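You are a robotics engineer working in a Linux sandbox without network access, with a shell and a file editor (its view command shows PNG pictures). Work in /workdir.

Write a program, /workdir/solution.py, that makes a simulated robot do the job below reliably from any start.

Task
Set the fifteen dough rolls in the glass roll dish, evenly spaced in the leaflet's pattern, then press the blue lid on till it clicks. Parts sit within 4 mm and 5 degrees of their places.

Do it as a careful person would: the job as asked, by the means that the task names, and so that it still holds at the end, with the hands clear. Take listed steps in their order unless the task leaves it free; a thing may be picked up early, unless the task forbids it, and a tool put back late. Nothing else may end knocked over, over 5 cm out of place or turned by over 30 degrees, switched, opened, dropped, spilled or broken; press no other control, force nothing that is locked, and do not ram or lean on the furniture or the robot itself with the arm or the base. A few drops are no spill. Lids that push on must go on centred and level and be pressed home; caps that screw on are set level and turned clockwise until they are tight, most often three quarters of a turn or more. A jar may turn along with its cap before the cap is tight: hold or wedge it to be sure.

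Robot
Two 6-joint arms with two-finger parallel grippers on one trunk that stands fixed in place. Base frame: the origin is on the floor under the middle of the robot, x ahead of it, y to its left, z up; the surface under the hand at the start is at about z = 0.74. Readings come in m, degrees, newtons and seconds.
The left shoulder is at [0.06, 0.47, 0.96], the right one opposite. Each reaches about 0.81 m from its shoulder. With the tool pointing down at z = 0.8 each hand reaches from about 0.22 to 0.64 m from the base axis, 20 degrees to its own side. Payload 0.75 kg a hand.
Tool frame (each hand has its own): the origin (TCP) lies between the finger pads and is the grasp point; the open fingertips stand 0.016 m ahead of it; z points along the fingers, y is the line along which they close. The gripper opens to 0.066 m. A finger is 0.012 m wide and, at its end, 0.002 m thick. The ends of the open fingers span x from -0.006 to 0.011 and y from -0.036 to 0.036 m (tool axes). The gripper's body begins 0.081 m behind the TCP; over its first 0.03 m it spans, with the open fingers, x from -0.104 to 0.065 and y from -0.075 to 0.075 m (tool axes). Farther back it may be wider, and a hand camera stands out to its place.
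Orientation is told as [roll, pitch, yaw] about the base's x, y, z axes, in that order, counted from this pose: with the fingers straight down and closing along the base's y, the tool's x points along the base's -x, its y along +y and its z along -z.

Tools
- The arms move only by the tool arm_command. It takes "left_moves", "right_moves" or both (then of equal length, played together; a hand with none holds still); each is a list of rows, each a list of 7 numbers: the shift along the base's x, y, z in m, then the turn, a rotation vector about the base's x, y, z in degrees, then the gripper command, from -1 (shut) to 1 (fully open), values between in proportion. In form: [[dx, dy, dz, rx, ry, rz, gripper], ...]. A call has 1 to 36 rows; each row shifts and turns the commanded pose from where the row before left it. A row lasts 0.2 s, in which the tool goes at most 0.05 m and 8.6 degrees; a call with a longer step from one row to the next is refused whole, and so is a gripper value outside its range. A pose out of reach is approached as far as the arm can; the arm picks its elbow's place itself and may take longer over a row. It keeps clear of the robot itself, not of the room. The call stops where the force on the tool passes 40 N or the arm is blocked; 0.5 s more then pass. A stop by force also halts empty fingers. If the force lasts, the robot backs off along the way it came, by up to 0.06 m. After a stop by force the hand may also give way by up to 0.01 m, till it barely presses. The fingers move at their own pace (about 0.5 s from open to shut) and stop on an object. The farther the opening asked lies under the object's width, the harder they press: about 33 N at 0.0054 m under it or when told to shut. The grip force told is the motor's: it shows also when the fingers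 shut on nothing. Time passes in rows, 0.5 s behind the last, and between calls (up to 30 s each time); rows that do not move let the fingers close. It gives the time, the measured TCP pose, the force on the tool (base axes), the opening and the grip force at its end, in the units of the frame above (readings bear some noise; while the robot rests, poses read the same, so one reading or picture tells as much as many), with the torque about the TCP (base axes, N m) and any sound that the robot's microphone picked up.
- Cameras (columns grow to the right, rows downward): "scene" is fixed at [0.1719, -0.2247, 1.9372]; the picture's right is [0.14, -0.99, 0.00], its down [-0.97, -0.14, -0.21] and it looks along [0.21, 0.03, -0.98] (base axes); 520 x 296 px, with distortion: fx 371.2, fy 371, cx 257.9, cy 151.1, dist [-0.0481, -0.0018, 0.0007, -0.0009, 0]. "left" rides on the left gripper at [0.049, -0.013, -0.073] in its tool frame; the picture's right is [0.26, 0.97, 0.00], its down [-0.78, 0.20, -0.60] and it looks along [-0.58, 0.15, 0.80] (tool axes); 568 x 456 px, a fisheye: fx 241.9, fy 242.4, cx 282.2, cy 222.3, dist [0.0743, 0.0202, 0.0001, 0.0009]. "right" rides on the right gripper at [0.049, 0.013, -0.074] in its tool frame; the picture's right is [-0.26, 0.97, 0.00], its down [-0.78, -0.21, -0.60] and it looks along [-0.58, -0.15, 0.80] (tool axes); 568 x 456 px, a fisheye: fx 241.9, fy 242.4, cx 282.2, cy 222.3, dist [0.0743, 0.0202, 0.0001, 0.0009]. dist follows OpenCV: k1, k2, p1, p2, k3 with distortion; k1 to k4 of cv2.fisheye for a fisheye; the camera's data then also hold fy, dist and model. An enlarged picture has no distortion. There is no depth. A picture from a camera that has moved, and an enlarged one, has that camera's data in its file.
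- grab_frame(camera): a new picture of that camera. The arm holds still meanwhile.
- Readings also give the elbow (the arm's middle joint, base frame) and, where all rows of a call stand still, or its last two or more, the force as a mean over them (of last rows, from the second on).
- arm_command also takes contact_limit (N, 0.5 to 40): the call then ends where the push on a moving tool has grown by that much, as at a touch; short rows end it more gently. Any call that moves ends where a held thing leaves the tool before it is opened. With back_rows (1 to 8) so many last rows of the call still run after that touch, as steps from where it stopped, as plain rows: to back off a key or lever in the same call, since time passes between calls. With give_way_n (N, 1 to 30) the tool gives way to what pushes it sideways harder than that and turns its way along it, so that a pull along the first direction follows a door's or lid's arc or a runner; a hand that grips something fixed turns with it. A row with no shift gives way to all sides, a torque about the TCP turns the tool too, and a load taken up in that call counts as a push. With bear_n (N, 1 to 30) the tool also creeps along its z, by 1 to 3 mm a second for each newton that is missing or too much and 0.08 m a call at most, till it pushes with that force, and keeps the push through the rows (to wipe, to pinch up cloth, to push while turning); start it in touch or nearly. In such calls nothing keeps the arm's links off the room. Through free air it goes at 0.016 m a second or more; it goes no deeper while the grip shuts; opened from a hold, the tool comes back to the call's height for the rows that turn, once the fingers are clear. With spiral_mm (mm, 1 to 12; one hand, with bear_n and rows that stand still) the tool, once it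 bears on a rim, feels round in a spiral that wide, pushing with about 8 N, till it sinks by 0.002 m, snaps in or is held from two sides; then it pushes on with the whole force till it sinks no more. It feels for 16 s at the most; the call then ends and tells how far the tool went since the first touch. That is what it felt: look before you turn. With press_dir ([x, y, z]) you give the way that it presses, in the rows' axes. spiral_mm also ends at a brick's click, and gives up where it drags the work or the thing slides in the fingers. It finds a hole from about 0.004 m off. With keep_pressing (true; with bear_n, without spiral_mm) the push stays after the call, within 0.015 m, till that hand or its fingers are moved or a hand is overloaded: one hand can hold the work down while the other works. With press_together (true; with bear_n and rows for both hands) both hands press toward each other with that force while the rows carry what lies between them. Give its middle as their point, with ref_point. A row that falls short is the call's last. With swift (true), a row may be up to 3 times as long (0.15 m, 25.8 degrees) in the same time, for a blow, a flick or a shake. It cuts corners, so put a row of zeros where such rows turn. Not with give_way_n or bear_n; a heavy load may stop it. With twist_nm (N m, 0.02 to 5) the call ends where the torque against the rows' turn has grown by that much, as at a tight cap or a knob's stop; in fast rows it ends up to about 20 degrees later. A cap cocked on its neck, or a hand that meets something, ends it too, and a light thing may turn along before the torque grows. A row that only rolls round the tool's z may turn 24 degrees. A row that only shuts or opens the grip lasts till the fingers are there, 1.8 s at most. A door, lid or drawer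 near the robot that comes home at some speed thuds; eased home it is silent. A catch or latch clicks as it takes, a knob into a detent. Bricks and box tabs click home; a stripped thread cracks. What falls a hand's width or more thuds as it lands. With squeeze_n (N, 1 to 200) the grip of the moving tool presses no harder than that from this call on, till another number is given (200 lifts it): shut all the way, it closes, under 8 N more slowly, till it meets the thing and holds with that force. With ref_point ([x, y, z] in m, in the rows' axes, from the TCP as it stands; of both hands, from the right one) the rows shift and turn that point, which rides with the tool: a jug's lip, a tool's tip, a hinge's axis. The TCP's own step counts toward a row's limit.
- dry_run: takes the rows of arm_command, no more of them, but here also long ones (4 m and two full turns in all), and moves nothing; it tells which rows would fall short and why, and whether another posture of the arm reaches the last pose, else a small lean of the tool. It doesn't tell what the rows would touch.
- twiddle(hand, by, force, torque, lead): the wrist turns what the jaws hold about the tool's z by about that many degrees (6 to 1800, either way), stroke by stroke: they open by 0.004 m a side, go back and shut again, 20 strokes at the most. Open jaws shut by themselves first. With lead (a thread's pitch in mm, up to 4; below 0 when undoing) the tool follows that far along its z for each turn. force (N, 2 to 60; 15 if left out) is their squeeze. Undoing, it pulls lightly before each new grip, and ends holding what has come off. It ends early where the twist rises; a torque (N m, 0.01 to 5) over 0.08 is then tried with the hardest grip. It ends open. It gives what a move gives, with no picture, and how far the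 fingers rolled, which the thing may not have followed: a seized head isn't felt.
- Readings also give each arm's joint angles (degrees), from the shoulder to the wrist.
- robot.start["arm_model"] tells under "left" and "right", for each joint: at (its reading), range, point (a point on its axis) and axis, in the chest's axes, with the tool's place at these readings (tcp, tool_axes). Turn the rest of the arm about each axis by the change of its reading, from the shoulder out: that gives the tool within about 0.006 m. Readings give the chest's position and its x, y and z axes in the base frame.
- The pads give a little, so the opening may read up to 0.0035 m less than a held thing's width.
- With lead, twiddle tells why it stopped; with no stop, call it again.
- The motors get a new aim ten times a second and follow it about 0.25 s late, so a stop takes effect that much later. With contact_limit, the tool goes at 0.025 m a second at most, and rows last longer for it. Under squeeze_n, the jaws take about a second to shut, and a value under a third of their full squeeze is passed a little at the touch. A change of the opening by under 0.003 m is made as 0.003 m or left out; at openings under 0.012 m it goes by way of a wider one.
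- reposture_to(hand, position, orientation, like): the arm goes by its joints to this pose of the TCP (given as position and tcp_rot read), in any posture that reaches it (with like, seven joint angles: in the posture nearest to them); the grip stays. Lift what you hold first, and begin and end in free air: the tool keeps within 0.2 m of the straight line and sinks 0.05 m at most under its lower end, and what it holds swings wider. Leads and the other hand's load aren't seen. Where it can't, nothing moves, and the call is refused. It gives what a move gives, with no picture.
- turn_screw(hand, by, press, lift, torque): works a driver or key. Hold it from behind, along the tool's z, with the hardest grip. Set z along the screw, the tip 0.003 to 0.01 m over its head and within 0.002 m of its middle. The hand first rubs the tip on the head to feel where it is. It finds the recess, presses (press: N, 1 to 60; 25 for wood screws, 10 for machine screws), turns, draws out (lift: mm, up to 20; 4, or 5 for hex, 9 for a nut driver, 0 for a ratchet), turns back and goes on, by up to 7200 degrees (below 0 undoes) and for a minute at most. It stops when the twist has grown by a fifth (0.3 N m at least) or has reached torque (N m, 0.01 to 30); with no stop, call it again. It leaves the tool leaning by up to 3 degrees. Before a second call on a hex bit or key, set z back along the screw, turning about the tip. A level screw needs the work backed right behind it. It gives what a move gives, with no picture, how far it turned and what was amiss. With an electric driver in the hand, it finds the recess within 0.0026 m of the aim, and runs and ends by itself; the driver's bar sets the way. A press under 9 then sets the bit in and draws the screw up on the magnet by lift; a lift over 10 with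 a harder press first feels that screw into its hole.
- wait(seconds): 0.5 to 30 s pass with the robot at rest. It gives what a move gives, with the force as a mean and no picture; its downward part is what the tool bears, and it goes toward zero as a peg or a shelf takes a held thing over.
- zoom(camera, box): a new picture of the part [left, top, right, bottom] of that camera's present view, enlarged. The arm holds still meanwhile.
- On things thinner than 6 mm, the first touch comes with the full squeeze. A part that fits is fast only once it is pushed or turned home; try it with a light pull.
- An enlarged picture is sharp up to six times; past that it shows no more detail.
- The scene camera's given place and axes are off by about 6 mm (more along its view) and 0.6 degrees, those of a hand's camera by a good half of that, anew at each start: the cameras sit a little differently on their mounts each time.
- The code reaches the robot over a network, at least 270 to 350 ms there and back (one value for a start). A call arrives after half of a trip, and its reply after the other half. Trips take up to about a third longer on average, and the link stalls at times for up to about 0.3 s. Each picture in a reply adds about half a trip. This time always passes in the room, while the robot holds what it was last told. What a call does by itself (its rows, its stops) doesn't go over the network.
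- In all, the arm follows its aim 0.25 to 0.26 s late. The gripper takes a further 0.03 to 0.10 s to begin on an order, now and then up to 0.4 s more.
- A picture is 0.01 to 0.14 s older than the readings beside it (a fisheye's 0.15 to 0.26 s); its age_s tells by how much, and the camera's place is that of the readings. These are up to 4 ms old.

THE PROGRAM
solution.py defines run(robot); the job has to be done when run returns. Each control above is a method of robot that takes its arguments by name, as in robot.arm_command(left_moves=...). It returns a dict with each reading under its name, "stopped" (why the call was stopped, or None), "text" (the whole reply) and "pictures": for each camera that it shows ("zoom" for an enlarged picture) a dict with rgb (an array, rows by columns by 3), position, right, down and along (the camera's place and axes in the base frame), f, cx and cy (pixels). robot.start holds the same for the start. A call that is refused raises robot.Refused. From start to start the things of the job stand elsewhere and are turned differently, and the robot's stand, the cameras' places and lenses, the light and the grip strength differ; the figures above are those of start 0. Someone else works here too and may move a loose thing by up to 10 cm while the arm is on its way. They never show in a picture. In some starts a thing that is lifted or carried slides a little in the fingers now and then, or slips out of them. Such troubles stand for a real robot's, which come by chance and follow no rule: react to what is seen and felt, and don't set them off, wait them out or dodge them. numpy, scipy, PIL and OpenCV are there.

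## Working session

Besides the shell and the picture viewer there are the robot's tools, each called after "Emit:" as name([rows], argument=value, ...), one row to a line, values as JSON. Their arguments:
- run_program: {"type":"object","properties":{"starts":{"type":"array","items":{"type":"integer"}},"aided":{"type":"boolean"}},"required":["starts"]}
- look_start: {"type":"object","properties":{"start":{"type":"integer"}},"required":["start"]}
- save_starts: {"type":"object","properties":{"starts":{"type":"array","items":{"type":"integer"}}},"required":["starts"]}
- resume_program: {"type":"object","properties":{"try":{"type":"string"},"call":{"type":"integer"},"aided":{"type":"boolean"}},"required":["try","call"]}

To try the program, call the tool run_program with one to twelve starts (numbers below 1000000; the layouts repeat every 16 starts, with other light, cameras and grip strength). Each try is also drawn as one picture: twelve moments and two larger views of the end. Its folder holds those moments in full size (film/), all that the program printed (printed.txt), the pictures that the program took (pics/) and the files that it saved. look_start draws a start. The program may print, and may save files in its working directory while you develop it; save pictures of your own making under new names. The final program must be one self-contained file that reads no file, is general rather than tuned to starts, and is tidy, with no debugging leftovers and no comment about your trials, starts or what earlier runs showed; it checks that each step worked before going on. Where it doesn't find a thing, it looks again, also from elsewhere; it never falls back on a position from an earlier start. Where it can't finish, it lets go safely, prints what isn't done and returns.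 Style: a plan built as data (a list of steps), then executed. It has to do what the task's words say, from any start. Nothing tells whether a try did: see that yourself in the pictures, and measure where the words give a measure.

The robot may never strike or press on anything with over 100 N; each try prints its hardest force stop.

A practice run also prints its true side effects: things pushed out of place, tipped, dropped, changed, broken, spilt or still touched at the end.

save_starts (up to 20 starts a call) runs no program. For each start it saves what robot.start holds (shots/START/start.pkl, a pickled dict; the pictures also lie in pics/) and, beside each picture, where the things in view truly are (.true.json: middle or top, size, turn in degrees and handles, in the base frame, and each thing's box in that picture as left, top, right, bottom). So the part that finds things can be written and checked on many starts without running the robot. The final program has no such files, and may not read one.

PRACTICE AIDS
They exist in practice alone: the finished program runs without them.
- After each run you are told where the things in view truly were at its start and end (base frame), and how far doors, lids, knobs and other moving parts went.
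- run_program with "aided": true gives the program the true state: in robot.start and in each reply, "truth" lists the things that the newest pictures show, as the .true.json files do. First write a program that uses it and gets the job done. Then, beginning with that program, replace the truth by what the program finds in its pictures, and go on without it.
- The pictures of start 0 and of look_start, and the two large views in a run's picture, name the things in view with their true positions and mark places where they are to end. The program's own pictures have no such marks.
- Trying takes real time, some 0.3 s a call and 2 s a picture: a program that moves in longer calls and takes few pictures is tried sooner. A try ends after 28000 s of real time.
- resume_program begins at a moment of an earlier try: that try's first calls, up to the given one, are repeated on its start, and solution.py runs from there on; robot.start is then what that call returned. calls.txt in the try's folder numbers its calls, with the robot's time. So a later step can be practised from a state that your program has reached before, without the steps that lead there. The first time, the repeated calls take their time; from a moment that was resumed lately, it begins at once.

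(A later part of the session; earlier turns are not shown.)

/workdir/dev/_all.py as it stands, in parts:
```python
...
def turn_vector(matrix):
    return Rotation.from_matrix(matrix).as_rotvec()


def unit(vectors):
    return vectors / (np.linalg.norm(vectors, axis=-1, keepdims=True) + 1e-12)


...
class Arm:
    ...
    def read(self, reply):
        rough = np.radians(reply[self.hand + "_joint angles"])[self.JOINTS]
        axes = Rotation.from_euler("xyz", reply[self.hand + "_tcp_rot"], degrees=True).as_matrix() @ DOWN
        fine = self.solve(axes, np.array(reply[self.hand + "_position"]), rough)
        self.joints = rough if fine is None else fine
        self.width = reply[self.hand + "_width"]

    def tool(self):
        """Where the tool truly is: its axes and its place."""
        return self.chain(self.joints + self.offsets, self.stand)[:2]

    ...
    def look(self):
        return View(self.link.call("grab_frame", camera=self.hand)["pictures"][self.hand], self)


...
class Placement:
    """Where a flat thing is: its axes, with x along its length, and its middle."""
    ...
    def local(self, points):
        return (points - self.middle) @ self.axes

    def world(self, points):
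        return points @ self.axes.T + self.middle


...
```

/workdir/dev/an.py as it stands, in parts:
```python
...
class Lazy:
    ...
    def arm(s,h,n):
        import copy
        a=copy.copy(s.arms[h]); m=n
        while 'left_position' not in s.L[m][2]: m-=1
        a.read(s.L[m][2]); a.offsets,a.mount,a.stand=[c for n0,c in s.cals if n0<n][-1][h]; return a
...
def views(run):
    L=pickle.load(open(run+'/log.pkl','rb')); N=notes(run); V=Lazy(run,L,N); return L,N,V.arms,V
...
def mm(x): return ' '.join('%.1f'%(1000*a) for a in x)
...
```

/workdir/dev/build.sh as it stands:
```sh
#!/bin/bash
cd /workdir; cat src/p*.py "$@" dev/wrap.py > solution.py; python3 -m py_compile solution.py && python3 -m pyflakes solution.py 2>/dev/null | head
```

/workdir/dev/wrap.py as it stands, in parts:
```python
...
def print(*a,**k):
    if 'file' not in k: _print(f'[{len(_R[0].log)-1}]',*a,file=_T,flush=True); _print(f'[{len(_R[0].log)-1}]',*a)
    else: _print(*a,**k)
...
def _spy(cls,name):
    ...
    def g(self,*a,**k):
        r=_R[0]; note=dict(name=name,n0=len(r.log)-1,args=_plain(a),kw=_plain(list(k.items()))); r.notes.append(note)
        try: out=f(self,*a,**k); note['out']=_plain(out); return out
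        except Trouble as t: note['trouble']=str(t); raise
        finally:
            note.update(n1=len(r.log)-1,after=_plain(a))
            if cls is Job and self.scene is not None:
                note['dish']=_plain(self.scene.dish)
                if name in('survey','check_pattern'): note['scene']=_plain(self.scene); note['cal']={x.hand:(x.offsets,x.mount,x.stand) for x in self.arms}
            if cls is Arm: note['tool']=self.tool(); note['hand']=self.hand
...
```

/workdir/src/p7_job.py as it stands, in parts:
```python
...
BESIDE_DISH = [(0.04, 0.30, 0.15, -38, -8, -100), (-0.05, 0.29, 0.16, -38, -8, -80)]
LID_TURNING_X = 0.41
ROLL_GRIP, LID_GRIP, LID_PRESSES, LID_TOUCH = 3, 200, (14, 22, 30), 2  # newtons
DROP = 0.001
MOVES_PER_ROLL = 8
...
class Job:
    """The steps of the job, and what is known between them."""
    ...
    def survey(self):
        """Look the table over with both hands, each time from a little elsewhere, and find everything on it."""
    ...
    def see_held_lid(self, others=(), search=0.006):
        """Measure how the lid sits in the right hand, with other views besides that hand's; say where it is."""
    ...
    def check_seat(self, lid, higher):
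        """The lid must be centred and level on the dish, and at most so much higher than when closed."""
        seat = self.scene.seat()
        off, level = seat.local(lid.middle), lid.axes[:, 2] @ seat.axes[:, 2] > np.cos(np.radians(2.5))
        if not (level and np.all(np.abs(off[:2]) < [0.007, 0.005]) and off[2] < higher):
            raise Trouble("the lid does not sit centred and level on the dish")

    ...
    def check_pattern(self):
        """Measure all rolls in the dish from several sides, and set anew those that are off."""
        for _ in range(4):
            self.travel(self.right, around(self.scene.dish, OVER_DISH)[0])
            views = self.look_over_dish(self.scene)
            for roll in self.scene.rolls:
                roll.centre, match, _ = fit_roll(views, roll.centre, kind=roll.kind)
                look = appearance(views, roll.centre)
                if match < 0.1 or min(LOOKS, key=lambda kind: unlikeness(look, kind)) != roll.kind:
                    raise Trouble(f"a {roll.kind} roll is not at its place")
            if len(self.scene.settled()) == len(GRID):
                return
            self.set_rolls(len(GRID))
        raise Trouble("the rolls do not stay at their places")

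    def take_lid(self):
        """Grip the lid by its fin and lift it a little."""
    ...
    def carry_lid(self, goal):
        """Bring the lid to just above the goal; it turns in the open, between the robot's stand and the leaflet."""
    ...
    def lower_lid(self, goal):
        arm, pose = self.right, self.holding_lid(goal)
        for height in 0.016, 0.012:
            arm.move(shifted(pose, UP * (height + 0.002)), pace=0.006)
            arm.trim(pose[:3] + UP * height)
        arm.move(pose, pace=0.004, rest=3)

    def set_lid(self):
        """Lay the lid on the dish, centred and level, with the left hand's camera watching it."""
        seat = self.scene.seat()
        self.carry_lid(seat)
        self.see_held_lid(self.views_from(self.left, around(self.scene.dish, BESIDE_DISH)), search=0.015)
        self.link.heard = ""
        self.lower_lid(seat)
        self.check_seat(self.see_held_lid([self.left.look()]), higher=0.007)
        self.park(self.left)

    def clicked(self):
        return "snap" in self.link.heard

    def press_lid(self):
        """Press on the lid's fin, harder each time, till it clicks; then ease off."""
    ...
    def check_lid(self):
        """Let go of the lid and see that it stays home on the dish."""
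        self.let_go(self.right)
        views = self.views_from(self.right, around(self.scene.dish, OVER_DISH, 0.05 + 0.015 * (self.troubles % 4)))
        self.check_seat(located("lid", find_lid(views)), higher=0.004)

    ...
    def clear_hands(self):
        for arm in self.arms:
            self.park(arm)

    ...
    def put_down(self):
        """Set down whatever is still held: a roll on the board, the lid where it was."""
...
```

View /workdir/runs/020_start48/film.png

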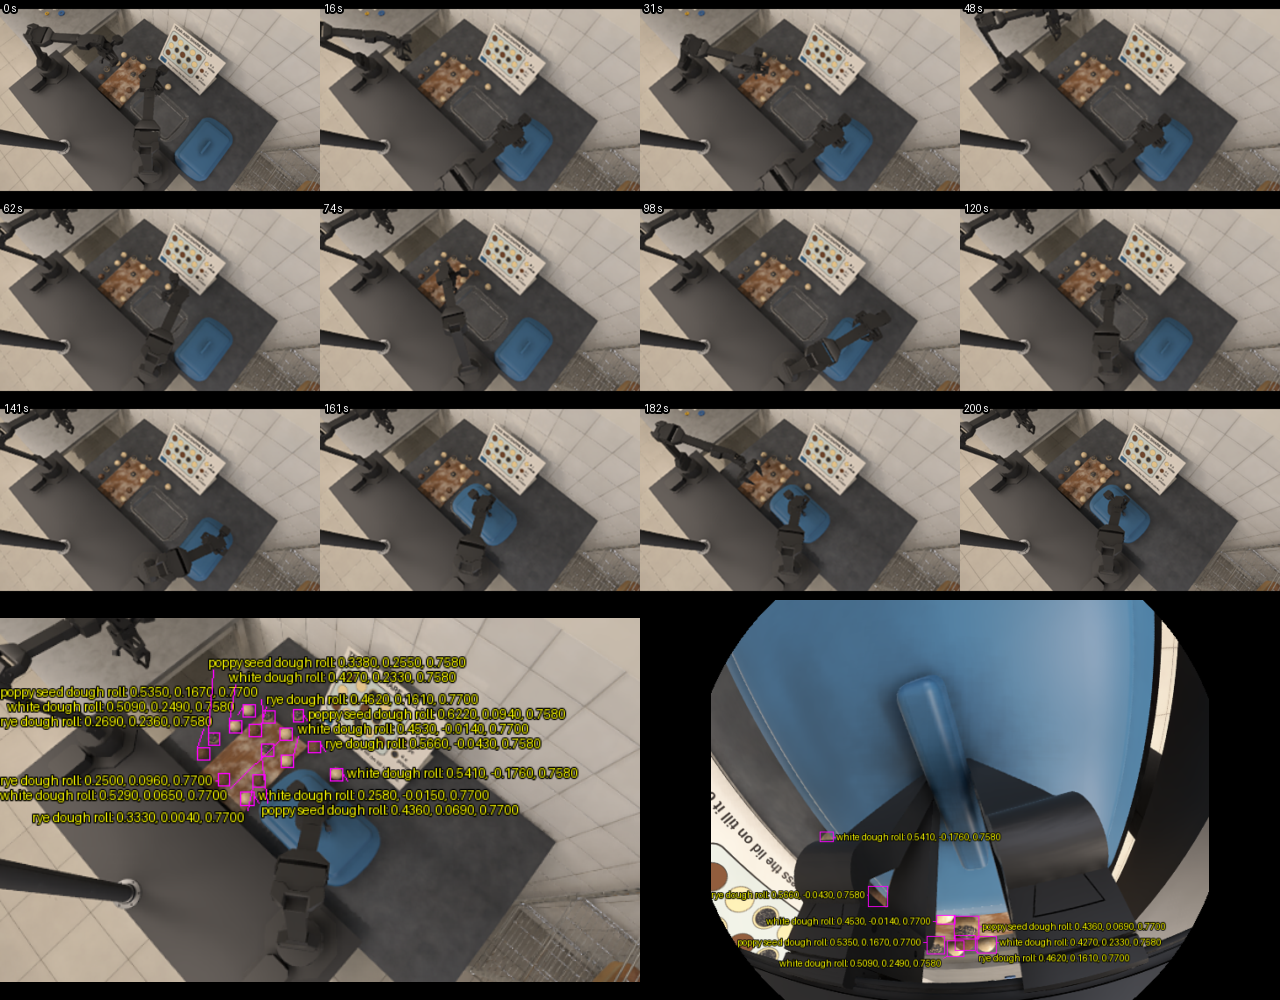

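```bash
cd /workdir; cat > dev/seat.py <<'E'
import sys; sys.path.insert(0,'dev')
from sv import *
for run in sys.argv[1:]:
    try: L,N,arms,V=views(run)
    except Exception: continue
    for n in N:
        if n['name']!='check_seat' or dict(n['kw']).get('higher')!=0.007: continue
        d=S.Placement(**n['dish']); lid=S.Placement(**n['args'][0]); off=lid.middle-d.world(S.UP*-0.011); tilt=np.degrees(lid.axes[:2,2]-d.axes[:2,2]); yaw=(np.degrees(lid.yaw-d.yaw)+90)%180-90
        k=n['n0']-2; p=[V.arm('right',j).tool() for j in (k-1,k)]; step=p[1][1]-p[0][1]; rot=np.degrees(S.turn_vector(p[1][0]@p[0][0].T))
        nxt=[(L[j][1]['bear_n'],L[j][2].get('heard')) for j in range(n['n0'],min(n['n0']+7,len(L))) if 'bear_n' in L[j][1]]
        fin=[m for m in N if m['name']=='check_seat' and m['n0']>n['n0']][:1]
        f=mm(np.array(fin[0]['args'][0]['middle'])-d.world(S.UP*-0.011)) if fin and dict(fin[0]['kw']).get('higher')!=0.007 else ''
        print(run[5:].ljust(13),'off',mm(off).ljust(15),'tilt',tilt.round(1),'yaw %.1f'%yaw,'| last step',mm(step),rot.round(1),'F',L[k][2]['right_force'],'|',[f for f,h in nxt if h] or 'NO CLICK',n.get('trouble','')[:12],'| final',f)
E
timeout 500 python3 dev/seat.py runs/01[1236]_* runs/020_*
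```

```text
011_start53   off 0.4 0.9 2.3     tilt [0.4 0.6] yaw -0.2 | last step 0.2 0.8 -10.6 [ 0.4 -0.4  0.5] F [0.3, 1.3, 7.4] | [22]  | final -0.1 -0.1 -1.7
011_start57   off 0.1 0.6 2.8     tilt [0.2 0.6] yaw -0.3 | last step 0.6 1.2 -8.5 [ 0.2 -0.3 -0.1] F [-1.3, 1.0, 7.8] | [22]  | final -1.1 0.5 -0.9
011_start62   off -1.2 0.7 2.2    tilt [-0.1  0.4] yaw -0.1 | last step -1.9 0.0 -11.7 [ 0.4  0.  -0.2] F [0.5, 1.3, 2.4] | [22]  | final -1.0 0.3 -0.7
012_start48   off 0.3 1.9 2.9     tilt [0.3 0.4] yaw 0.2 | last step -1.1 1.0 -10.5 [ 0.3  0.6 -0.2] F [-1.0, 0.0, 5.1] | [22]  | final -0.9 -0.3 -1.0
012_start49   off -0.6 2.6 1.4    tilt [0.  0.4] yaw 0.7 | last step -0.5 0.9 -10.1 [-0.2  0.2  0.3] F [-2.0, 0.0, 4.6] | [22]  | final -0.5 -0.2 -0.1
012_start51   off -1.0 5.3 3.0    tilt [-0.3  0.2] yaw -0.2 | last step 0.7 3.0 -8.1 [ 0.6 -0.1  0.3] F [-1.5, -0.5, 9.9] | NO CLICK the lid does | final 
012_start51   off -1.7 1.9 2.6    tilt [-0.3  0.8] yaw -0.5 | last step 0.1 2.8 -8.9 [ 0.2 -0.2  0.4] F [-0.8, 0.9, 8.5] | [22]  | final -1.0 0.3 -1.0
012_start55   off -1.5 0.9 2.2    tilt [-0.2  0.6] yaw -0.4 | last step -1.4 0.7 -11.8 [ 0.4 -0.3 -0.3] F [0.7, 1.2, 4.6] | [22]  | final -0.8 0.1 -0.9
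012_start58   off 0.1 1.4 3.6     tilt [0.2 0.2] yaw -0.2 | last step -0.7 0.4 -9.7 [ 0.3 -0.   0.2] F [-0.3, 1.6, 3.6] | [22]  | final -0.6 -0.0 -1.2
012_start59   off 1.3 0.2 1.4     tilt [-0.   0.2] yaw 0.1 | last step 0.8 0.6 -9.0 [ 1.1 -0.8  0.3] F [1.1, 2.9, 14.0] | [22]  | final -1.0 0.4 -0.0
012_start60   off -1.0 2.3 2.6    tilt [0.2 1. ] yaw 0.1 | last step -1.8 2.5 -10.2 [ 0.2 -0.2  0.3] F [1.2, 1.8, 3.8] | [22]  | final -0.4 -0.7 -0.3
012_start61   off -1.5 1.5 2.4    tilt [-0.3  0.4] yaw -0.1 | last step -1.9 1.0 -11.9 [-0.5  0.1  0.3] F [1.4, 1.2, 11.1] | [22]  | final -0.6 -0.8 -0.4
012_start63   off 0.5 1.5 2.5     tilt [0.2 0.6] yaw 0.0 | last step 0.7 1.5 -9.1 [ 0.6 -0.8  0.6] F [0.6, 0.3, 8.3] | [22]  | final -0.9 0.1 -1.1
012_start66   off -0.4 3.8 2.7    tilt [-0.3 -0.3] yaw -0.0 | last step 0.5 2.8 -8.3 [ 0.5  0.2 -0.8] F [-1.4, 1.8, 9.7] | [22]  | final -0.8 -1.1 -1.3
012_start68   off -0.4 2.2 2.2    tilt [-0.1  0.6] yaw -0.3 | last step 0.8 2.4 -8.9 [ 0.2 -0.8  0. ] F [0.1, 0.9, 8.0] | [22]  | final -0.8 0.1 -0.6
012_start70   off 0.8 0.7 1.2     tilt [-0.   0.5] yaw -0.0 | last step -0.5 0.1 -10.5 [0.3 0.1 0.1] F [1.5, 1.4, 6.0] | [22]  | final -1.2 0.3 -0.8
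013_start80   off -0.2 1.3 2.5    tilt [0.  0.4] yaw 0.3 | last step -1.1 0.9 -11.8 [-0.6  0.3  0.9] F [-1.7, 0.6, 7.0] | [22]  | final -1.0 -0.6 -0.9
013_start83   off -0.9 -2.0 5.8   tilt [-0.1 -1.2] yaw -0.7 | last step 0.9 -0.0 -7.5 [-0.1 -0.7  0.3] F [-2.3, -2.1, 18.9] | [30]  | final -1.2 -0.1 -0.7
013_start84   off -0.5 2.9 0.6    tilt [0.  0.3] yaw -0.5 | last step 0.6 2.1 -6.3 [ 0.  -0.6  0.1] F [-7.6, -2.2, 24.7] | NO CLICK  | final -0.7 -0.6 -1.3
013_start87   off -1.3 1.1 2.3    tilt [-0.3  0.5] yaw 0.5 | last step -1.6 3.2 -11.9 [ 0.1 -0.6  0.6] F [0.3, 1.5, 4.5] | [22]  | final -0.9 0.1 -0.8
013_start89   off 0.3 1.0 3.4     tilt [-0.1  0.1] yaw -0.1 | last step 0.9 0.8 -8.4 [ 0.4 -0.8 -0.1] F [1.3, 2.0, 2.8] | [22]  | final -1.1 1.0 -1.0
013_start90   off -0.4 1.3 2.7    tilt [0.2 0.6] yaw -0.4 | last step -0.6 0.9 -9.3 [-0.   0.2 -0.6] F [-1.7, -1.9, 9.5] | [22]  | final -0.8 -0.3 -1.0
013_start92   off 0.0 -0.9 5.8    tilt [ 0.1 -0.5] yaw -0.3 | last step 0.0 -0.9 -6.4 [-0.3  0.   0.2] F [-2.4, -2.6, 15.0] | [30]  | final -0.7 0.3 -0.4
013_start93   off -1.1 1.4 2.5    tilt [-0.3  0.5] yaw -0.3 | last step -0.3 1.7 -9.2 [0.3 0.1 0.1] F [2.4, 2.0, 13.0] | [22]  | final -0.9 -0.0 -0.3
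013_start94   off -1.4 3.2 3.4    tilt [ 0.4 -0.4] yaw 0.2 | last step -2.1 3.3 -9.9 [0.4 0.1 0.8] F [1.8, 2.3, 2.8] | [14]  | final -0.4 -0.4 -0.4
016_start100  off 0.4 2.7 2.6     tilt [0.2 0.8] yaw -0.5 | last step -0.5 1.7 -9.4 [ 0.9 -0.3  0.3] F [0.1, 1.1, 12.4] | [22]  | final -0.2 -0.6 -1.0
016_start101  off 0.7 0.8 2.4     tilt [0.2 0.5] yaw -0.6 | last step 1.3 2.1 -9.0 [ 0.3 -0.6 -0.4] F [0.9, 0.0, 9.4] | [22]  | final -0.2 -0.3 -1.2
016_start102  off -0.2 2.2 1.8    tilt [-0.2 -0.1] yaw -0.1 | last step -0.2 2.2 -10.0 [ 0.  -0.3  0.6] F [0.0, 1.2, 9.6] | [22]  | final -1.0 -0.6 -0.5
016_start103  off -0.8 2.4 2.9    tilt [-0.1  0.8] yaw -0.2 | last step -0.9 2.6 -10.7 [-0.2  0.1  0. ] F [-0.6, 0.3, 2.4] | [22]  | final -0.7 0.6 -1.2
016_start104  off -0.9 1.3 2.3    tilt [-0.   0.6] yaw -0.4 | last step 0.9 1.0 -10.0 [ 0.8 -0.5 -0.2] F [1.6, 1.6, 8.4] | [22]  | final -1.2 -0.3 -1.0
016_start105  off 0.3 1.9 2.8     tilt [0.2 0.6] yaw -0.2 | last step 0.7 1.4 -8.7 [ 0.6 -0.2  0.3] F [0.4, 1.8, 10.0] | [22]  | final -0.5 1.7 -0.7
016_start107  off 0.7 0.6 2.1     tilt [0.1 0.5] yaw -0.1 | last step 1.2 1.6 -9.6 [-0.2 -0.4 -0.6] F [-1.7, -2.2, 11.2] | [22]  | final -1.1 0.6 -0.5
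016_start109  off -0.5 2.3 2.5    tilt [0.1 0.5] yaw -0.2 | last step 0.7 2.3 -9.7 [ 0.  -0.4  0.1] F [-0.3, 0.8, 13.6] | [22]  | final -0.6 -0.2 -0.3
016_start110  off -0.7 1.5 2.2    tilt [0.  0.9] yaw 0.1 | last step -1.4 1.5 -10.2 [0.4 0.  0.2] F [-0.5, 2.1, 2.6] | [22]  | final 0.4 0.2 -0.4
016_start111  off 0.1 1.6 3.0     tilt [0.4 0.3] yaw -0.2 | last step 1.2 2.0 -9.1 [ 0.5 -0.2 -0. ] F [0.2, 0.6, 7.7] | [22]  | final -0.9 -0.1 -1.2
016_start97   off 0.1 1.6 0.9     tilt [-0.2  0.4] yaw 0.4 | last step -1.1 1.3 -10.2 [ 0.  -0.7  0.5] F [-0.1, -0.2, 15.2] | [22]  | final -0.8 0.5 0.2
016_start98   off -0.8 1.4 2.5    tilt [-0.1  0.7] yaw -0.2 | last step -0.1 1.1 -9.6 [ 0.3 -0.1  0.1] F [-2.7, -0.6, 15.6] | [22]  | final -0.4 -0.7 -0.7
020_start105  off -0.2 2.2 3.0    tilt [-0.   0.2] yaw -0.5 | last step 0.6 1.6 -7.9 [ 0.6  0.  -0.5] F [-3.8, -2.6, 7.7] | [22]  | final -1.5 1.1 -0.6
020_start210  off -1.2 0.8 2.5    tilt [-0.1  0.5] yaw -0.2 | last step -0.0 1.0 -9.6 [ 0.7 -0.7  0.3] F [0.5, 0.6, 8.3] | [22]  | final -2.2 -1.4 -1.1
020_start219  off -0.8 -1.1 2.8   tilt [-0.2 -0. ] yaw -0.1 | last step 0.3 0.5 -7.8 [ 0.1 -0.2  0. ] F [2.2, 2.0, 4.5] | [22]  | final -2.5 -1.4 -0.4
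020_start48   off 2.5 -0.6 6.2    tilt [ 1.4 -0.6] yaw -0.5 | last step 2.4 -0.2 -8.1 [ 0.2 -0.8  0.2] F [1.1, 1.2, 13.1] | NO CLICK  | final 
020_start51   off -1.6 5.4 3.1    tilt [-0.4 -0. ] yaw -0.5 | last step -0.9 3.8 -9.5 [ 0.7 -0.3  0.1] F [-0.6, 0.2, 3.5] | [22]  | final -1.7 -0.1 -0.7
020_start55   off -0.9 1.1 2.5    tilt [-0.2  0.6] yaw -0.1 | last step -1.0 0.6 -12.3 [ 0.2 -0.2 -0.3] F [0.0, 1.7, 3.4] | [22]  | final -1.4 -1.2 -0.7
```

```bash
cd /workdir; python3 - <<'E'
def sub(f,a,b):
    s=open(f).read(); assert s.count(a)==1,(f,a,s.count(a)); open(f,'w').write(s.replace(a,b))
f='src/p7_job.py'
sub(f,'''        """Lay the lid on the dish, centred and level, with the left hand's camera watching it."""
        seat = self.scene.seat()
        self.carry_lid(seat)
''','''        """Lay the lid on the dish, centred and level, with the left hand's camera watching it.

        If its skirt rides on the rim, it is lifted and laid on again a little toward its high side.
        """
        aim = self.scene.seat()
        self.carry_lid(aim)
''')
sub(f,'''        self.lower_lid(seat)
        self.check_seat(self.see_held_lid([self.left.look()]), higher=0.007)
''','''        for _ in range(4):
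            self.lower_lid(aim)
            lid = self.see_held_lid([self.left.look()])
            if self.clicked() or aim.local(lid.middle)[2] < RIDING:
                break
            aim = Placement(aim.axes, aim.middle + 0.0018 * unit((aim.axes - lid.axes)[:, 2] * [1, 1, 0]))
        self.check_seat(lid, higher=0.007)
''')
sub(f,'''LID_TURNING_X = 0.41
''','''LID_TURNING_X = 0.41
RIDING = 0.0047  # a lid that lies so much higher than when closed has not gone over the rim
''')
E
cat > dev/lidonly.py <<'E'

# ---- development only: the lid steps alone, on the empty dish, aimed wrongly on purpose
def run(robot):
    job=Job(robot); job.survey(); job.take_lid()
    rng=np.random.default_rng(int(abs(robot.start['left_position'][0]*1e4+robot.start['right_position'][1]*1e7)))
    a=rng.integers(8)*np.pi/4; err=np.array([0.003*np.cos(a),0.004*np.sin(a),0]); print('aim error',err*1000)
    seat=job.scene.seat; first=[err]
    job.scene.seat=lambda:Placement(seat().axes,seat().middle+(first.pop() if first else 0))
    see=job.see_held_lid
    def seen(*a,**k):
        lid=see(*a,**k); print('  off',(1000*(lid.middle-seat().middle)).round(1),'tilt',np.degrees(lid.axes-seat().axes)[:2,2].round(1)); return lid
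    job.see_held_lid=seen
    try: job.set_lid(); job.press_lid(); job.check_lid()
    except Trouble as t: print(t); job.put_down()
    job.clear_hands()
    L=robot.log; print([(a['bear_n'],o.get('heard')) for nm,a,o in L if 'bear_n' in a])
E
sed -i "s/'scene'\]=_plain(self.scene)/'scene']=_plain(self.scene)/" dev/wrap.py; dev/build.sh dev/lidonly.py
```

```text
(no output)
```

Emit:
run_program(starts=[48,49,51,55,58,60,83,92], aided=true)

```text
start 48: the program ran to its end; ended at 246 s after 106 calls; force stops 0; side effects: none; picture: runs/021_start48/film.png
truly, at the start (base frame, m): glass roll dish middle [0.353, -0.263, 0.767], turned -91.0 degrees; rye dough roll middle [0.462, 0.161, 0.77], turned 60.0 degrees; white dough roll middle [0.258, -0.015, 0.77], turned 129.0 degrees; poppy seed dough roll middle [0.535, 0.167, 0.77], turned 90.0 degrees; white dough roll middle [0.509, 0.249, 0.758], turned -139.0 degrees; rye dough roll middle [0.25, 0.096, 0.77], turned 77.0 degrees; white dough roll middle [0.541, -0.176, 0.758], turned 112.0 degrees; poppy seed dough roll middle [0.436, 0.069, 0.77], turned 97.0 degrees; rye dough roll middle [0.269, 0.236, 0.758], turned -99.0 degrees; poppy seed dough roll middle [0.622, 0.094, 0.758], turned -128.0 degrees; white dough roll middle [0.453, -0.014, 0.77], turned 158.0 degrees; rye dough roll middle [0.333, 0.004, 0.77], turned 0.0 degrees; white dough roll middle [0.427, 0.233, 0.758], turned -89.0 degrees; poppy seed dough roll middle [0.338, 0.255, 0.758], turned -2.0 degrees; white dough roll middle [0.529, 0.065, 0.77], turned -157.0 degrees; roll dish lid middle [0.387, -0.629, 0.766], turned 2.0 degrees
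truly, at the end (base frame, m): rye dough roll middle [0.462, 0.161, 0.77], turned 60.0 degrees; white dough roll middle [0.258, -0.015, 0.77], turned 129.0 degrees; poppy seed dough roll middle [0.535, 0.167, 0.77], turned 90.0 degrees; white dough roll middle [0.509, 0.249, 0.758], turned -139.0 degrees; rye dough roll middle [0.25, 0.096, 0.77], turned 77.0 degrees; white dough roll middle [0.541, -0.176, 0.758], turned 112.0 degrees; poppy seed dough roll middle [0.436, 0.069, 0.77], turned 97.0 degrees; rye dough roll middle [0.269, 0.236, 0.758], turned -99.0 degrees; poppy seed dough roll middle [0.622, 0.094, 0.758], turned -128.0 degrees; white dough roll middle [0.453, -0.014, 0.77], turned 158.0 degrees; rye dough roll middle [0.333, 0.004, 0.77], turned 0.0 degrees; white dough roll middle [0.427, 0.233, 0.758], turned -89.0 degrees; poppy seed dough roll middle [0.338, 0.255, 0.758], turned -2.0 degrees; white dough roll middle [0.529, 0.065, 0.77], turned -157.0 degrees; rye dough roll middle [0.566, -0.043, 0.758], turned -24.0 degrees; roll dish lid middle [0.35, -0.266, 0.811], turned 89.0 degrees
[64] aim error [-2.1213 -2.8284  0.    ]
[71]   off [-0.4 -1.  28.9] tilt [-0.1  0.1]
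[78]   off [-0.1 -0.6  5.1] tilt [ 0.3 -0.7]
[91]   off [-1.7  1.3  2.7] tilt [0.2 0.4]
[106] [(14, None), (22, 'snap'), (2, None)]
calls 107 cpu 12s

start 49: the program ran to its end; ended at 232 s after 90 calls; force stops 0; side effects: none; picture: runs/021_start49/film.png
truly, at the start (base frame, m): glass roll dish middle [0.337, -0.216, 0.767], turned -89.0 degrees; rye dough roll middle [0.599, 0.275, 0.758], turned -159.0 degrees; white dough roll middle [0.218, 0.081, 0.77], turned -42.0 degrees; poppy seed dough roll middle [0.276, 0.307, 0.758], turned -93.0 degrees; white dough roll middle [0.352, 0.244, 0.77], turned -34.0 degrees; rye dough roll middle [0.435, 0.219, 0.77], turned -94.0 degrees; white dough roll middle [0.373, 0.057, 0.77], turned -73.0 degrees; poppy seed dough roll middle [0.291, 0.148, 0.77], turned -152.0 degrees; rye dough roll middle [0.45, 0.086, 0.77], turned 9.0 degrees; poppy seed dough roll middle [0.508, 0.317, 0.758], turned -48.0 degrees; white dough roll middle [0.367, 0.313, 0.758], turned 175.0 degrees; rye dough roll middle [0.554, 0.056, 0.764], turned 136.0 degrees; white dough roll middle [0.544, -0.018, 0.758], turned 96.0 degrees; poppy seed dough roll middle [0.26, 0.235, 0.77], turned -60.0 degrees; white dough roll middle [0.547, -0.128, 0.758], turned 165.0 degrees; rye dough roll middle [0.57, 0.149, 0.758], turned -68.0 degrees
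truly, at the end (base frame, m): rye dough roll middle [0.599, 0.275, 0.758], turned -159.0 degrees; white dough roll middle [0.218, 0.081, 0.77], turned -42.0 degrees; poppy seed dough roll middle [0.276, 0.307, 0.758], turned -93.0 degrees; white dough roll middle [0.352, 0.244, 0.77], turned -34.0 degrees; rye dough roll middle [0.435, 0.219, 0.77], turned -94.0 degrees; white dough roll middle [0.373, 0.057, 0.77], turned -73.0 degrees; poppy seed dough roll middle [0.291, 0.148, 0.77], turned -152.0 degrees; rye dough roll middle [0.45, 0.086, 0.77], turned 9.0 degrees; poppy seed dough roll middle [0.508, 0.317, 0.758], turned -48.0 degrees; white dough roll middle [0.367, 0.313, 0.758], turned 175.0 degrees; rye dough roll middle [0.554, 0.056, 0.764], turned 136.0 degrees; white dough roll middle [0.544, -0.018, 0.758], turned 96.0 degrees; poppy seed dough roll middle [0.26, 0.235, 0.77], turned -60.0 degrees; white dough roll middle [0.547, -0.128, 0.758], turned 165.0 degrees; rye dough roll middle [0.57, 0.149, 0.758], turned -68.0 degrees; roll dish lid middle [0.337, -0.217, 0.811], turned 90.0 degrees
[62] aim error [-0. -4.  0.]
[67]   off [ 0.3 -1.7 30.2] tilt [0.2 0.9]
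[75]   off [-1.1  0.6  1.8] tilt [-0.3  0.1]
[90] [(14, None), (22, 'snap'), (2, None)]
calls 91 cpu 11s

start 51: the program ran to its end; ended at 241 s after 99 calls; force stops 0; side effects: none; picture: runs/021_start51/film.png
truly, at the start (base frame, m): glass roll dish middle [0.357, -0.246, 0.767], turned -89.0 degrees; rye dough roll middle [0.382, 0.247, 0.758], turned 61.0 degrees; white dough roll middle [0.296, 0.005, 0.77], turned -153.0 degrees; poppy seed dough roll middle [0.475, 0.154, 0.77], turned -32.0 degrees; white dough roll middle [0.386, 0.167, 0.77], turned 60.0 degrees; rye dough roll middle [0.279, 0.161, 0.77], turned -170.0 degrees; white dough roll middle [0.498, 0.244, 0.758], turned -98.0 degrees; poppy seed dough roll middle [0.619, 0.064, 0.758], turned -40.0 degrees; rye dough roll middle [0.384, 0.091, 0.77], turned -100.0 degrees; poppy seed dough roll middle [0.575, -0.222, 0.758], turned -97.0 degrees; white dough roll middle [0.241, 0.093, 0.77], turned 0.0 degrees; rye dough roll middle [0.544, -0.116, 0.758], turned -148.0 degrees; white dough roll middle [0.374, -0.003, 0.77], turned -104.0 degrees; poppy seed dough roll middle [0.3, 0.253, 0.758], turned -48.0 degrees; white dough roll middle [0.46, 0.038, 0.77], turned 80.0 degrees; rye dough roll middle [0.543, 0.007, 0.77], turned -41.0 degrees
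truly, at the end (base frame, m): rye dough roll middle [0.382, 0.247, 0.758], turned 61.0 degrees; white dough roll middle [0.296, 0.005, 0.77], turned -153.0 degrees; poppy seed dough roll middle [0.475, 0.154, 0.77], turned -32.0 degrees; white dough roll middle [0.386, 0.167, 0.77], turned 60.0 degrees; rye dough roll middle [0.279, 0.161, 0.77], turned -170.0 degrees; white dough roll middle [0.498, 0.244, 0.758], turned -98.0 degrees; poppy seed dough roll middle [0.619, 0.064, 0.758], turned -40.0 degrees; rye dough roll middle [0.384, 0.091, 0.77], turned -100.0 degrees; poppy seed dough roll middle [0.575, -0.222, 0.758], turned -97.0 degrees; white dough roll middle [0.241, 0.093, 0.77], turned 0.0 degrees; rye dough roll middle [0.544, -0.116, 0.758], turned -148.0 degrees; white dough roll middle [0.374, -0.003, 0.77], turned -104.0 degrees; poppy seed dough roll middle [0.3, 0.253, 0.758], turned -48.0 degrees; white dough roll middle [0.46, 0.038, 0.77], turned 80.0 degrees; rye dough roll middle [0.543, 0.007, 0.77], turned -41.0 degrees; roll dish lid middle [0.357, -0.246, 0.811], turned 91.0 degrees
[70] aim error [2.1213 2.8284 0.    ]
[77]   off [ 3.   4.4 31. ] tilt [-1.1  0.1]
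[84]   off [-0.8  5.1  2.8] tilt [-0.3  0.1]
[99] [(14, None), (22, 'snap'), (2, None)]
calls 100 cpu 12s

start 55: the program ran to its end; ended at 249 s after 101 calls; force stops 0; side effects: none; picture: runs/021_start55/film.png
truly, at the start (base frame, m): glass roll dish middle [0.365, -0.247, 0.767], turned -90.0 degrees; rye dough roll middle [0.502, 0.177, 0.77], turned 75.0 degrees; white dough roll middle [0.431, 0.006, 0.77], turned 162.0 degrees; poppy seed dough roll middle [0.511, 0.101, 0.77], turned 91.0 degrees; white dough roll middle [0.386, 0.167, 0.77], turned 60.0 degrees; rye dough roll middle [0.245, 0.164, 0.77], turned 110.0 degrees; white dough roll middle [0.608, 0.125, 0.758], turned -78.0 degrees; poppy seed dough roll middle [0.297, 0.239, 0.758], turned -120.0 degrees; rye dough roll middle [0.416, 0.091, 0.77], turned -130.0 degrees; poppy seed dough roll middle [0.565, -0.151, 0.758], turned -90.0 degrees; white dough roll middle [0.241, 0.093, 0.77], turned 0.0 degrees; rye dough roll middle [0.312, 0.016, 0.77], turned 50.0 degrees; white dough roll middle [0.517, 0.267, 0.758], turned 153.0 degrees; poppy seed dough roll middle [0.312, 0.162, 0.77], turned 150.0 degrees; white dough roll middle [0.588, 0.217, 0.758], turned 97.0 degrees; rye dough roll middle [0.416, 0.237, 0.758], turned 168.0 degrees
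truly, at the end (base frame, m): rye dough roll middle [0.502, 0.177, 0.77], turned 75.0 degrees; white dough roll middle [0.431, 0.006, 0.77], turned 162.0 degrees; poppy seed dough roll middle [0.511, 0.101, 0.77], turned 91.0 degrees; white dough roll middle [0.386, 0.167, 0.77], turned 60.0 degrees; rye dough roll middle [0.245, 0.164, 0.77], turned 110.0 degrees; white dough roll middle [0.608, 0.125, 0.758], turned -78.0 degrees; poppy seed dough roll middle [0.297, 0.239, 0.758], turned -120.0 degrees; rye dough roll middle [0.416, 0.091, 0.77], turned -130.0 degrees; poppy seed dough roll middle [0.565, -0.151, 0.758], turned -90.0 degrees; white dough roll middle [0.241, 0.093, 0.77], turned 0.0 degrees; rye dough roll middle [0.312, 0.016, 0.77], turned 50.0 degrees; white dough roll middle [0.517, 0.267, 0.758], turned 153.0 degrees; poppy seed dough roll middle [0.312, 0.162, 0.77], turned 150.0 degrees; white dough roll middle [0.588, 0.217, 0.758], turned 97.0 degrees; rye dough roll middle [0.416, 0.237, 0.758], turned 168.0 degrees; roll dish lid middle [0.366, -0.246, 0.811], turned 91.0 degrees
[63] aim error [0. 4. 0.]
[70]   off [-2.6  8.2 27.3] tilt [0.1 0.2]
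[86]   off [-0.4  2.6  2.3] tilt [-0.3  0.6]
[101] [(14, None), (22, 'snap'), (2, None)]
calls 102 cpu 11s

start 58: the program ran to its end; ended at 233 s after 96 calls; force stops 0; side effects: none; picture: runs/021_start58/film.png
truly, at the start (base frame, m): glass roll dish middle [0.37, -0.199, 0.767], turned -92.0 degrees; rye dough roll middle [0.435, 0.211, 0.77], turned 99.0 degrees; white dough roll middle [0.245, 0.068, 0.77], turned -40.0 degrees; poppy seed dough roll middle [0.605, 0.151, 0.758], turned 5.0 degrees; white dough roll middle [0.409, 0.283, 0.758], turned 164.0 degrees; rye dough roll middle [0.327, 0.222, 0.77], turned 4.0 degrees; white dough roll middle [0.481, 0.285, 0.758], turned 142.0 degrees; poppy seed dough roll middle [0.319, 0.051, 0.77], turned 168.0 degrees; rye dough roll middle [0.412, 0.145, 0.77], turned -8.0 degrees; poppy seed dough roll middle [0.513, 0.045, 0.77], turned -93.0 degrees; white dough roll middle [0.241, 0.143, 0.77], turned 0.0 degrees; rye dough roll middle [0.62, 0.08, 0.758], turned 99.0 degrees; white dough roll middle [0.511, 0.156, 0.77], turned -128.0 degrees; poppy seed dough roll middle [0.311, 0.297, 0.758], turned 11.0 degrees; white dough roll middle [0.435, 0.042, 0.77], turned -4.0 degrees; rye dough roll middle [0.601, 0.224, 0.758], turned 49.0 degrees
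truly, at the end (base frame, m): rye dough roll middle [0.435, 0.211, 0.77], turned 99.0 degrees; white dough roll middle [0.245, 0.068, 0.77], turned -40.0 degrees; poppy seed dough roll middle [0.605, 0.151, 0.758], turned 5.0 degrees; white dough roll middle [0.409, 0.283, 0.758], turned 164.0 degrees; rye dough roll middle [0.327, 0.222, 0.77], turned 4.0 degrees; white dough roll middle [0.481, 0.285, 0.758], turned 142.0 degrees; poppy seed dough roll middle [0.319, 0.051, 0.77], turned 168.0 degrees; rye dough roll middle [0.412, 0.145, 0.77], turned -8.0 degrees; poppy seed dough roll middle [0.513, 0.045, 0.77], turned -93.0 degrees; white dough roll middle [0.241, 0.143, 0.77], turned 0.0 degrees; rye dough roll middle [0.62, 0.08, 0.758], turned 99.0 degrees; white dough roll middle [0.511, 0.156, 0.77], turned -128.0 degrees; poppy seed dough roll middle [0.311, 0.297, 0.758], turned 11.0 degrees; white dough roll middle [0.435, 0.042, 0.77], turned -4.0 degrees; rye dough roll middle [0.601, 0.224, 0.758], turned 49.0 degrees; roll dish lid middle [0.37, -0.198, 0.811], turned 88.0 degrees
[65] aim error [2.1213 2.8284 0.    ]
[72]   off [-0.9  7.9 27.4] tilt [0.7 0.3]
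[81]   off [-0.2  0.8  2.4] tilt [0.1 0.5]
[96] [(14, None), (22, 'snap'), (2, None)]
calls 97 cpu 12s

start 60: the program ran to its end; ended at 241 s after 104 calls; force stops 0; side effects: none; picture: runs/021_start60/film.png
truly, at the start (base frame, m): glass roll dish middle [0.326, -0.152, 0.767], turned -92.0 degrees; rye dough roll middle [0.419, 0.27, 0.77], turned -162.0 degrees; white dough roll middle [0.287, 0.154, 0.77], turned 11.0 degrees; poppy seed dough roll middle [0.535, -0.128, 0.758], turned 26.0 degrees; white dough roll middle [0.497, 0.349, 0.758], turned 99.0 degrees; rye dough roll middle [0.289, 0.093, 0.77], turned 1.0 degrees; white dough roll middle [0.602, 0.225, 0.758], turned -90.0 degrees; poppy seed dough roll middle [0.302, 0.351, 0.758], turned -63.0 degrees; rye dough roll middle [0.561, 0.319, 0.758], turned -88.0 degrees; poppy seed dough roll middle [0.551, -0.049, 0.758], turned 80.0 degrees; white dough roll middle [0.222, 0.192, 0.77], turned 0.0 degrees; rye dough roll middle [0.509, 0.218, 0.77], turned 53.0 degrees; white dough roll middle [0.598, 0.146, 0.758], turned -104.0 degrees; poppy seed dough roll middle [0.429, 0.351, 0.758], turned 98.0 degrees; white dough roll middle [0.425, 0.1, 0.77], turned -138.0 degrees; rye dough roll middle [0.332, 0.247, 0.77], turned 51.0 degrees
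truly, at the end (base frame, m): rye dough roll middle [0.419, 0.27, 0.77], turned -162.0 degrees; white dough roll middle [0.287, 0.154, 0.77], turned 11.0 degrees; poppy seed dough roll middle [0.535, -0.128, 0.758], turned 26.0 degrees; white dough roll middle [0.497, 0.349, 0.758], turned 99.0 degrees; rye dough roll middle [0.289, 0.093, 0.77], turned 1.0 degrees; white dough roll middle [0.602, 0.225, 0.758], turned -90.0 degrees; poppy seed dough roll middle [0.302, 0.351, 0.758], turned -63.0 degrees; rye dough roll middle [0.561, 0.319, 0.758], turned -88.0 degrees; poppy seed dough roll middle [0.551, -0.049, 0.758], turned 80.0 degrees; white dough roll middle [0.222, 0.192, 0.77], turned 0.0 degrees; rye dough roll middle [0.509, 0.218, 0.77], turned 53.0 degrees; white dough roll middle [0.598, 0.146, 0.758], turned -104.0 degrees; poppy seed dough roll middle [0.429, 0.351, 0.758], turned 98.0 degrees; white dough roll middle [0.425, 0.1, 0.77], turned -138.0 degrees; rye dough roll middle [0.332, 0.247, 0.77], turned 51.0 degrees; roll dish lid middle [0.326, -0.155, 0.811], turned 88.0 degrees
[64] aim error [-0. -4.  0.]
[71]   off [-2.  -0.9 27.3] tilt [0.1 1. ]
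[82]   off [ 0.4 -2.6  5.9] tilt [ 0.3 -0.5]
[89]   off [-1.   1.7  2.2] tilt [0.1 1. ]
[104] [(14, None), (22, 'snap'), (2, None)]
calls 105 cpu 12s

start 83: the program ran to its end; ended at 232 s after 93 calls; force stops 0; side effects: none; picture: runs/021_start83/film.png
truly, at the start (base frame, m): glass roll dish middle [0.357, -0.246, 0.767], turned -89.0 degrees; rye dough roll middle [0.382, 0.247, 0.758], turned 61.0 degrees; white dough roll middle [0.296, 0.005, 0.77], turned -153.0 degrees; poppy seed dough roll middle [0.475, 0.154, 0.77], turned -32.0 degrees; white dough roll middle [0.386, 0.167, 0.77], turned 60.0 degrees; rye dough roll middle [0.279, 0.161, 0.77], turned -170.0 degrees; white dough roll middle [0.498, 0.244, 0.758], turned -98.0 degrees; poppy seed dough roll middle [0.619, 0.064, 0.758], turned -40.0 degrees; rye dough roll middle [0.384, 0.091, 0.77], turned -100.0 degrees; poppy seed dough roll middle [0.575, -0.222, 0.758], turned -97.0 degrees; white dough roll middle [0.241, 0.093, 0.77], turned 0.0 degrees; rye dough roll middle [0.544, -0.116, 0.758], turned -148.0 degrees; white dough roll middle [0.374, -0.003, 0.77], turned -104.0 degrees; poppy seed dough roll middle [0.3, 0.253, 0.758], turned -48.0 degrees; white dough roll middle [0.46, 0.038, 0.77], turned 80.0 degrees; rye dough roll middle [0.543, 0.007, 0.77], turned -41.0 degrees
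truly, at the end (base frame, m): rye dough roll middle [0.382, 0.247, 0.758], turned 61.0 degrees; white dough roll middle [0.296, 0.005, 0.77], turned -153.0 degrees; poppy seed dough roll middle [0.475, 0.154, 0.77], turned -32.0 degrees; white dough roll middle [0.386, 0.167, 0.77], turned 60.0 degrees; rye dough roll middle [0.279, 0.161, 0.77], turned -170.0 degrees; white dough roll middle [0.498, 0.244, 0.758], turned -98.0 degrees; poppy seed dough roll middle [0.619, 0.064, 0.758], turned -40.0 degrees; rye dough roll middle [0.384, 0.091, 0.77], turned -100.0 degrees; poppy seed dough roll middle [0.575, -0.222, 0.758], turned -97.0 degrees; white dough roll middle [0.241, 0.093, 0.77], turned 0.0 degrees; rye dough roll middle [0.544, -0.116, 0.758], turned -148.0 degrees; white dough roll middle [0.374, -0.003, 0.77], turned -104.0 degrees; poppy seed dough roll middle [0.3, 0.253, 0.758], turned -48.0 degrees; white dough roll middle [0.46, 0.038, 0.77], turned 80.0 degrees; rye dough roll middle [0.543, 0.007, 0.77], turned -41.0 degrees; roll dish lid middle [0.356, -0.247, 0.811], turned 91.0 degrees
[63] aim error [-2.1213  2.8284  0.    ]
[70]   off [-4.3  8.1 32.8] tilt [-0.4 -1.2]
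[78]   off [-1.3  4.1  2.7] tilt [-0.3 -0.1]
[93] [(14, None), (22, 'snap'), (2, None)]
calls 94 cpu 11s

start 92: the program ran to its end; ended at 239 s after 96 calls; force stops 0; side effects: none; picture: runs/021_start92/film.png
truly, at the start (base frame, m): glass roll dish middle [0.326, -0.152, 0.767], turned -92.0 degrees; rye dough roll middle [0.419, 0.27, 0.77], turned -162.0 degrees; white dough roll middle [0.287, 0.154, 0.77], turned 11.0 degrees; poppy seed dough roll middle [0.535, -0.128, 0.758], turned 26.0 degrees; white dough roll middle [0.497, 0.349, 0.758], turned 99.0 degrees; rye dough roll middle [0.289, 0.093, 0.77], turned 1.0 degrees; white dough roll middle [0.602, 0.225, 0.758], turned -90.0 degrees; poppy seed dough roll middle [0.302, 0.351, 0.758], turned -63.0 degrees; rye dough roll middle [0.561, 0.319, 0.758], turned -88.0 degrees; poppy seed dough roll middle [0.551, -0.049, 0.758], turned 80.0 degrees; white dough roll middle [0.222, 0.192, 0.77], turned 0.0 degrees; rye dough roll middle [0.509, 0.219, 0.77], turned 53.0 degrees; white dough roll middle [0.598, 0.146, 0.758], turned -104.0 degrees; poppy seed dough roll middle [0.429, 0.351, 0.758], turned 99.0 degrees; white dough roll middle [0.425, 0.1, 0.77], turned -138.0 degrees; rye dough roll middle [0.332, 0.247, 0.77], turned 51.0 degrees
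truly, at the end (base frame, m): white dough roll middle [0.287, 0.154, 0.77], turned 11.0 degrees; poppy seed dough roll middle [0.535, -0.128, 0.758], turned 26.0 degrees; rye dough roll middle [0.289, 0.093, 0.77], turned 1.0 degrees; white dough roll middle [0.602, 0.225, 0.758], turned -90.0 degrees; poppy seed dough roll middle [0.302, 0.351, 0.758], turned -63.0 degrees; rye dough roll middle [0.561, 0.319, 0.758], turned -88.0 degrees; poppy seed dough roll middle [0.551, -0.049, 0.758], turned 80.0 degrees; white dough roll middle [0.222, 0.192, 0.77], turned 0.0 degrees; rye dough roll middle [0.509, 0.219, 0.77], turned 53.0 degrees; white dough roll middle [0.598, 0.146, 0.758], turned -104.0 degrees; poppy seed dough roll middle [0.429, 0.351, 0.758], turned 99.0 degrees; white dough roll middle [0.425, 0.1, 0.77], turned -138.0 degrees; rye dough roll middle [0.332, 0.247, 0.77], turned 51.0 degrees; roll dish lid middle [0.326, -0.153, 0.811], turned 88.0 degrees; floured roll board middle [0.366, 0.191, 0.746], turned -90.0 degrees
[64] aim error [2.1213 2.8284 0.    ]
[71]   off [-0.8  5.3 26.5] tilt [0.2 1.5]
[81]   off [-1.2  3.1  2. ] tilt [-0.3  0.9]
[96] [(14, None), (22, 'snap'), (2, None)]
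calls 97 cpu 11s
```

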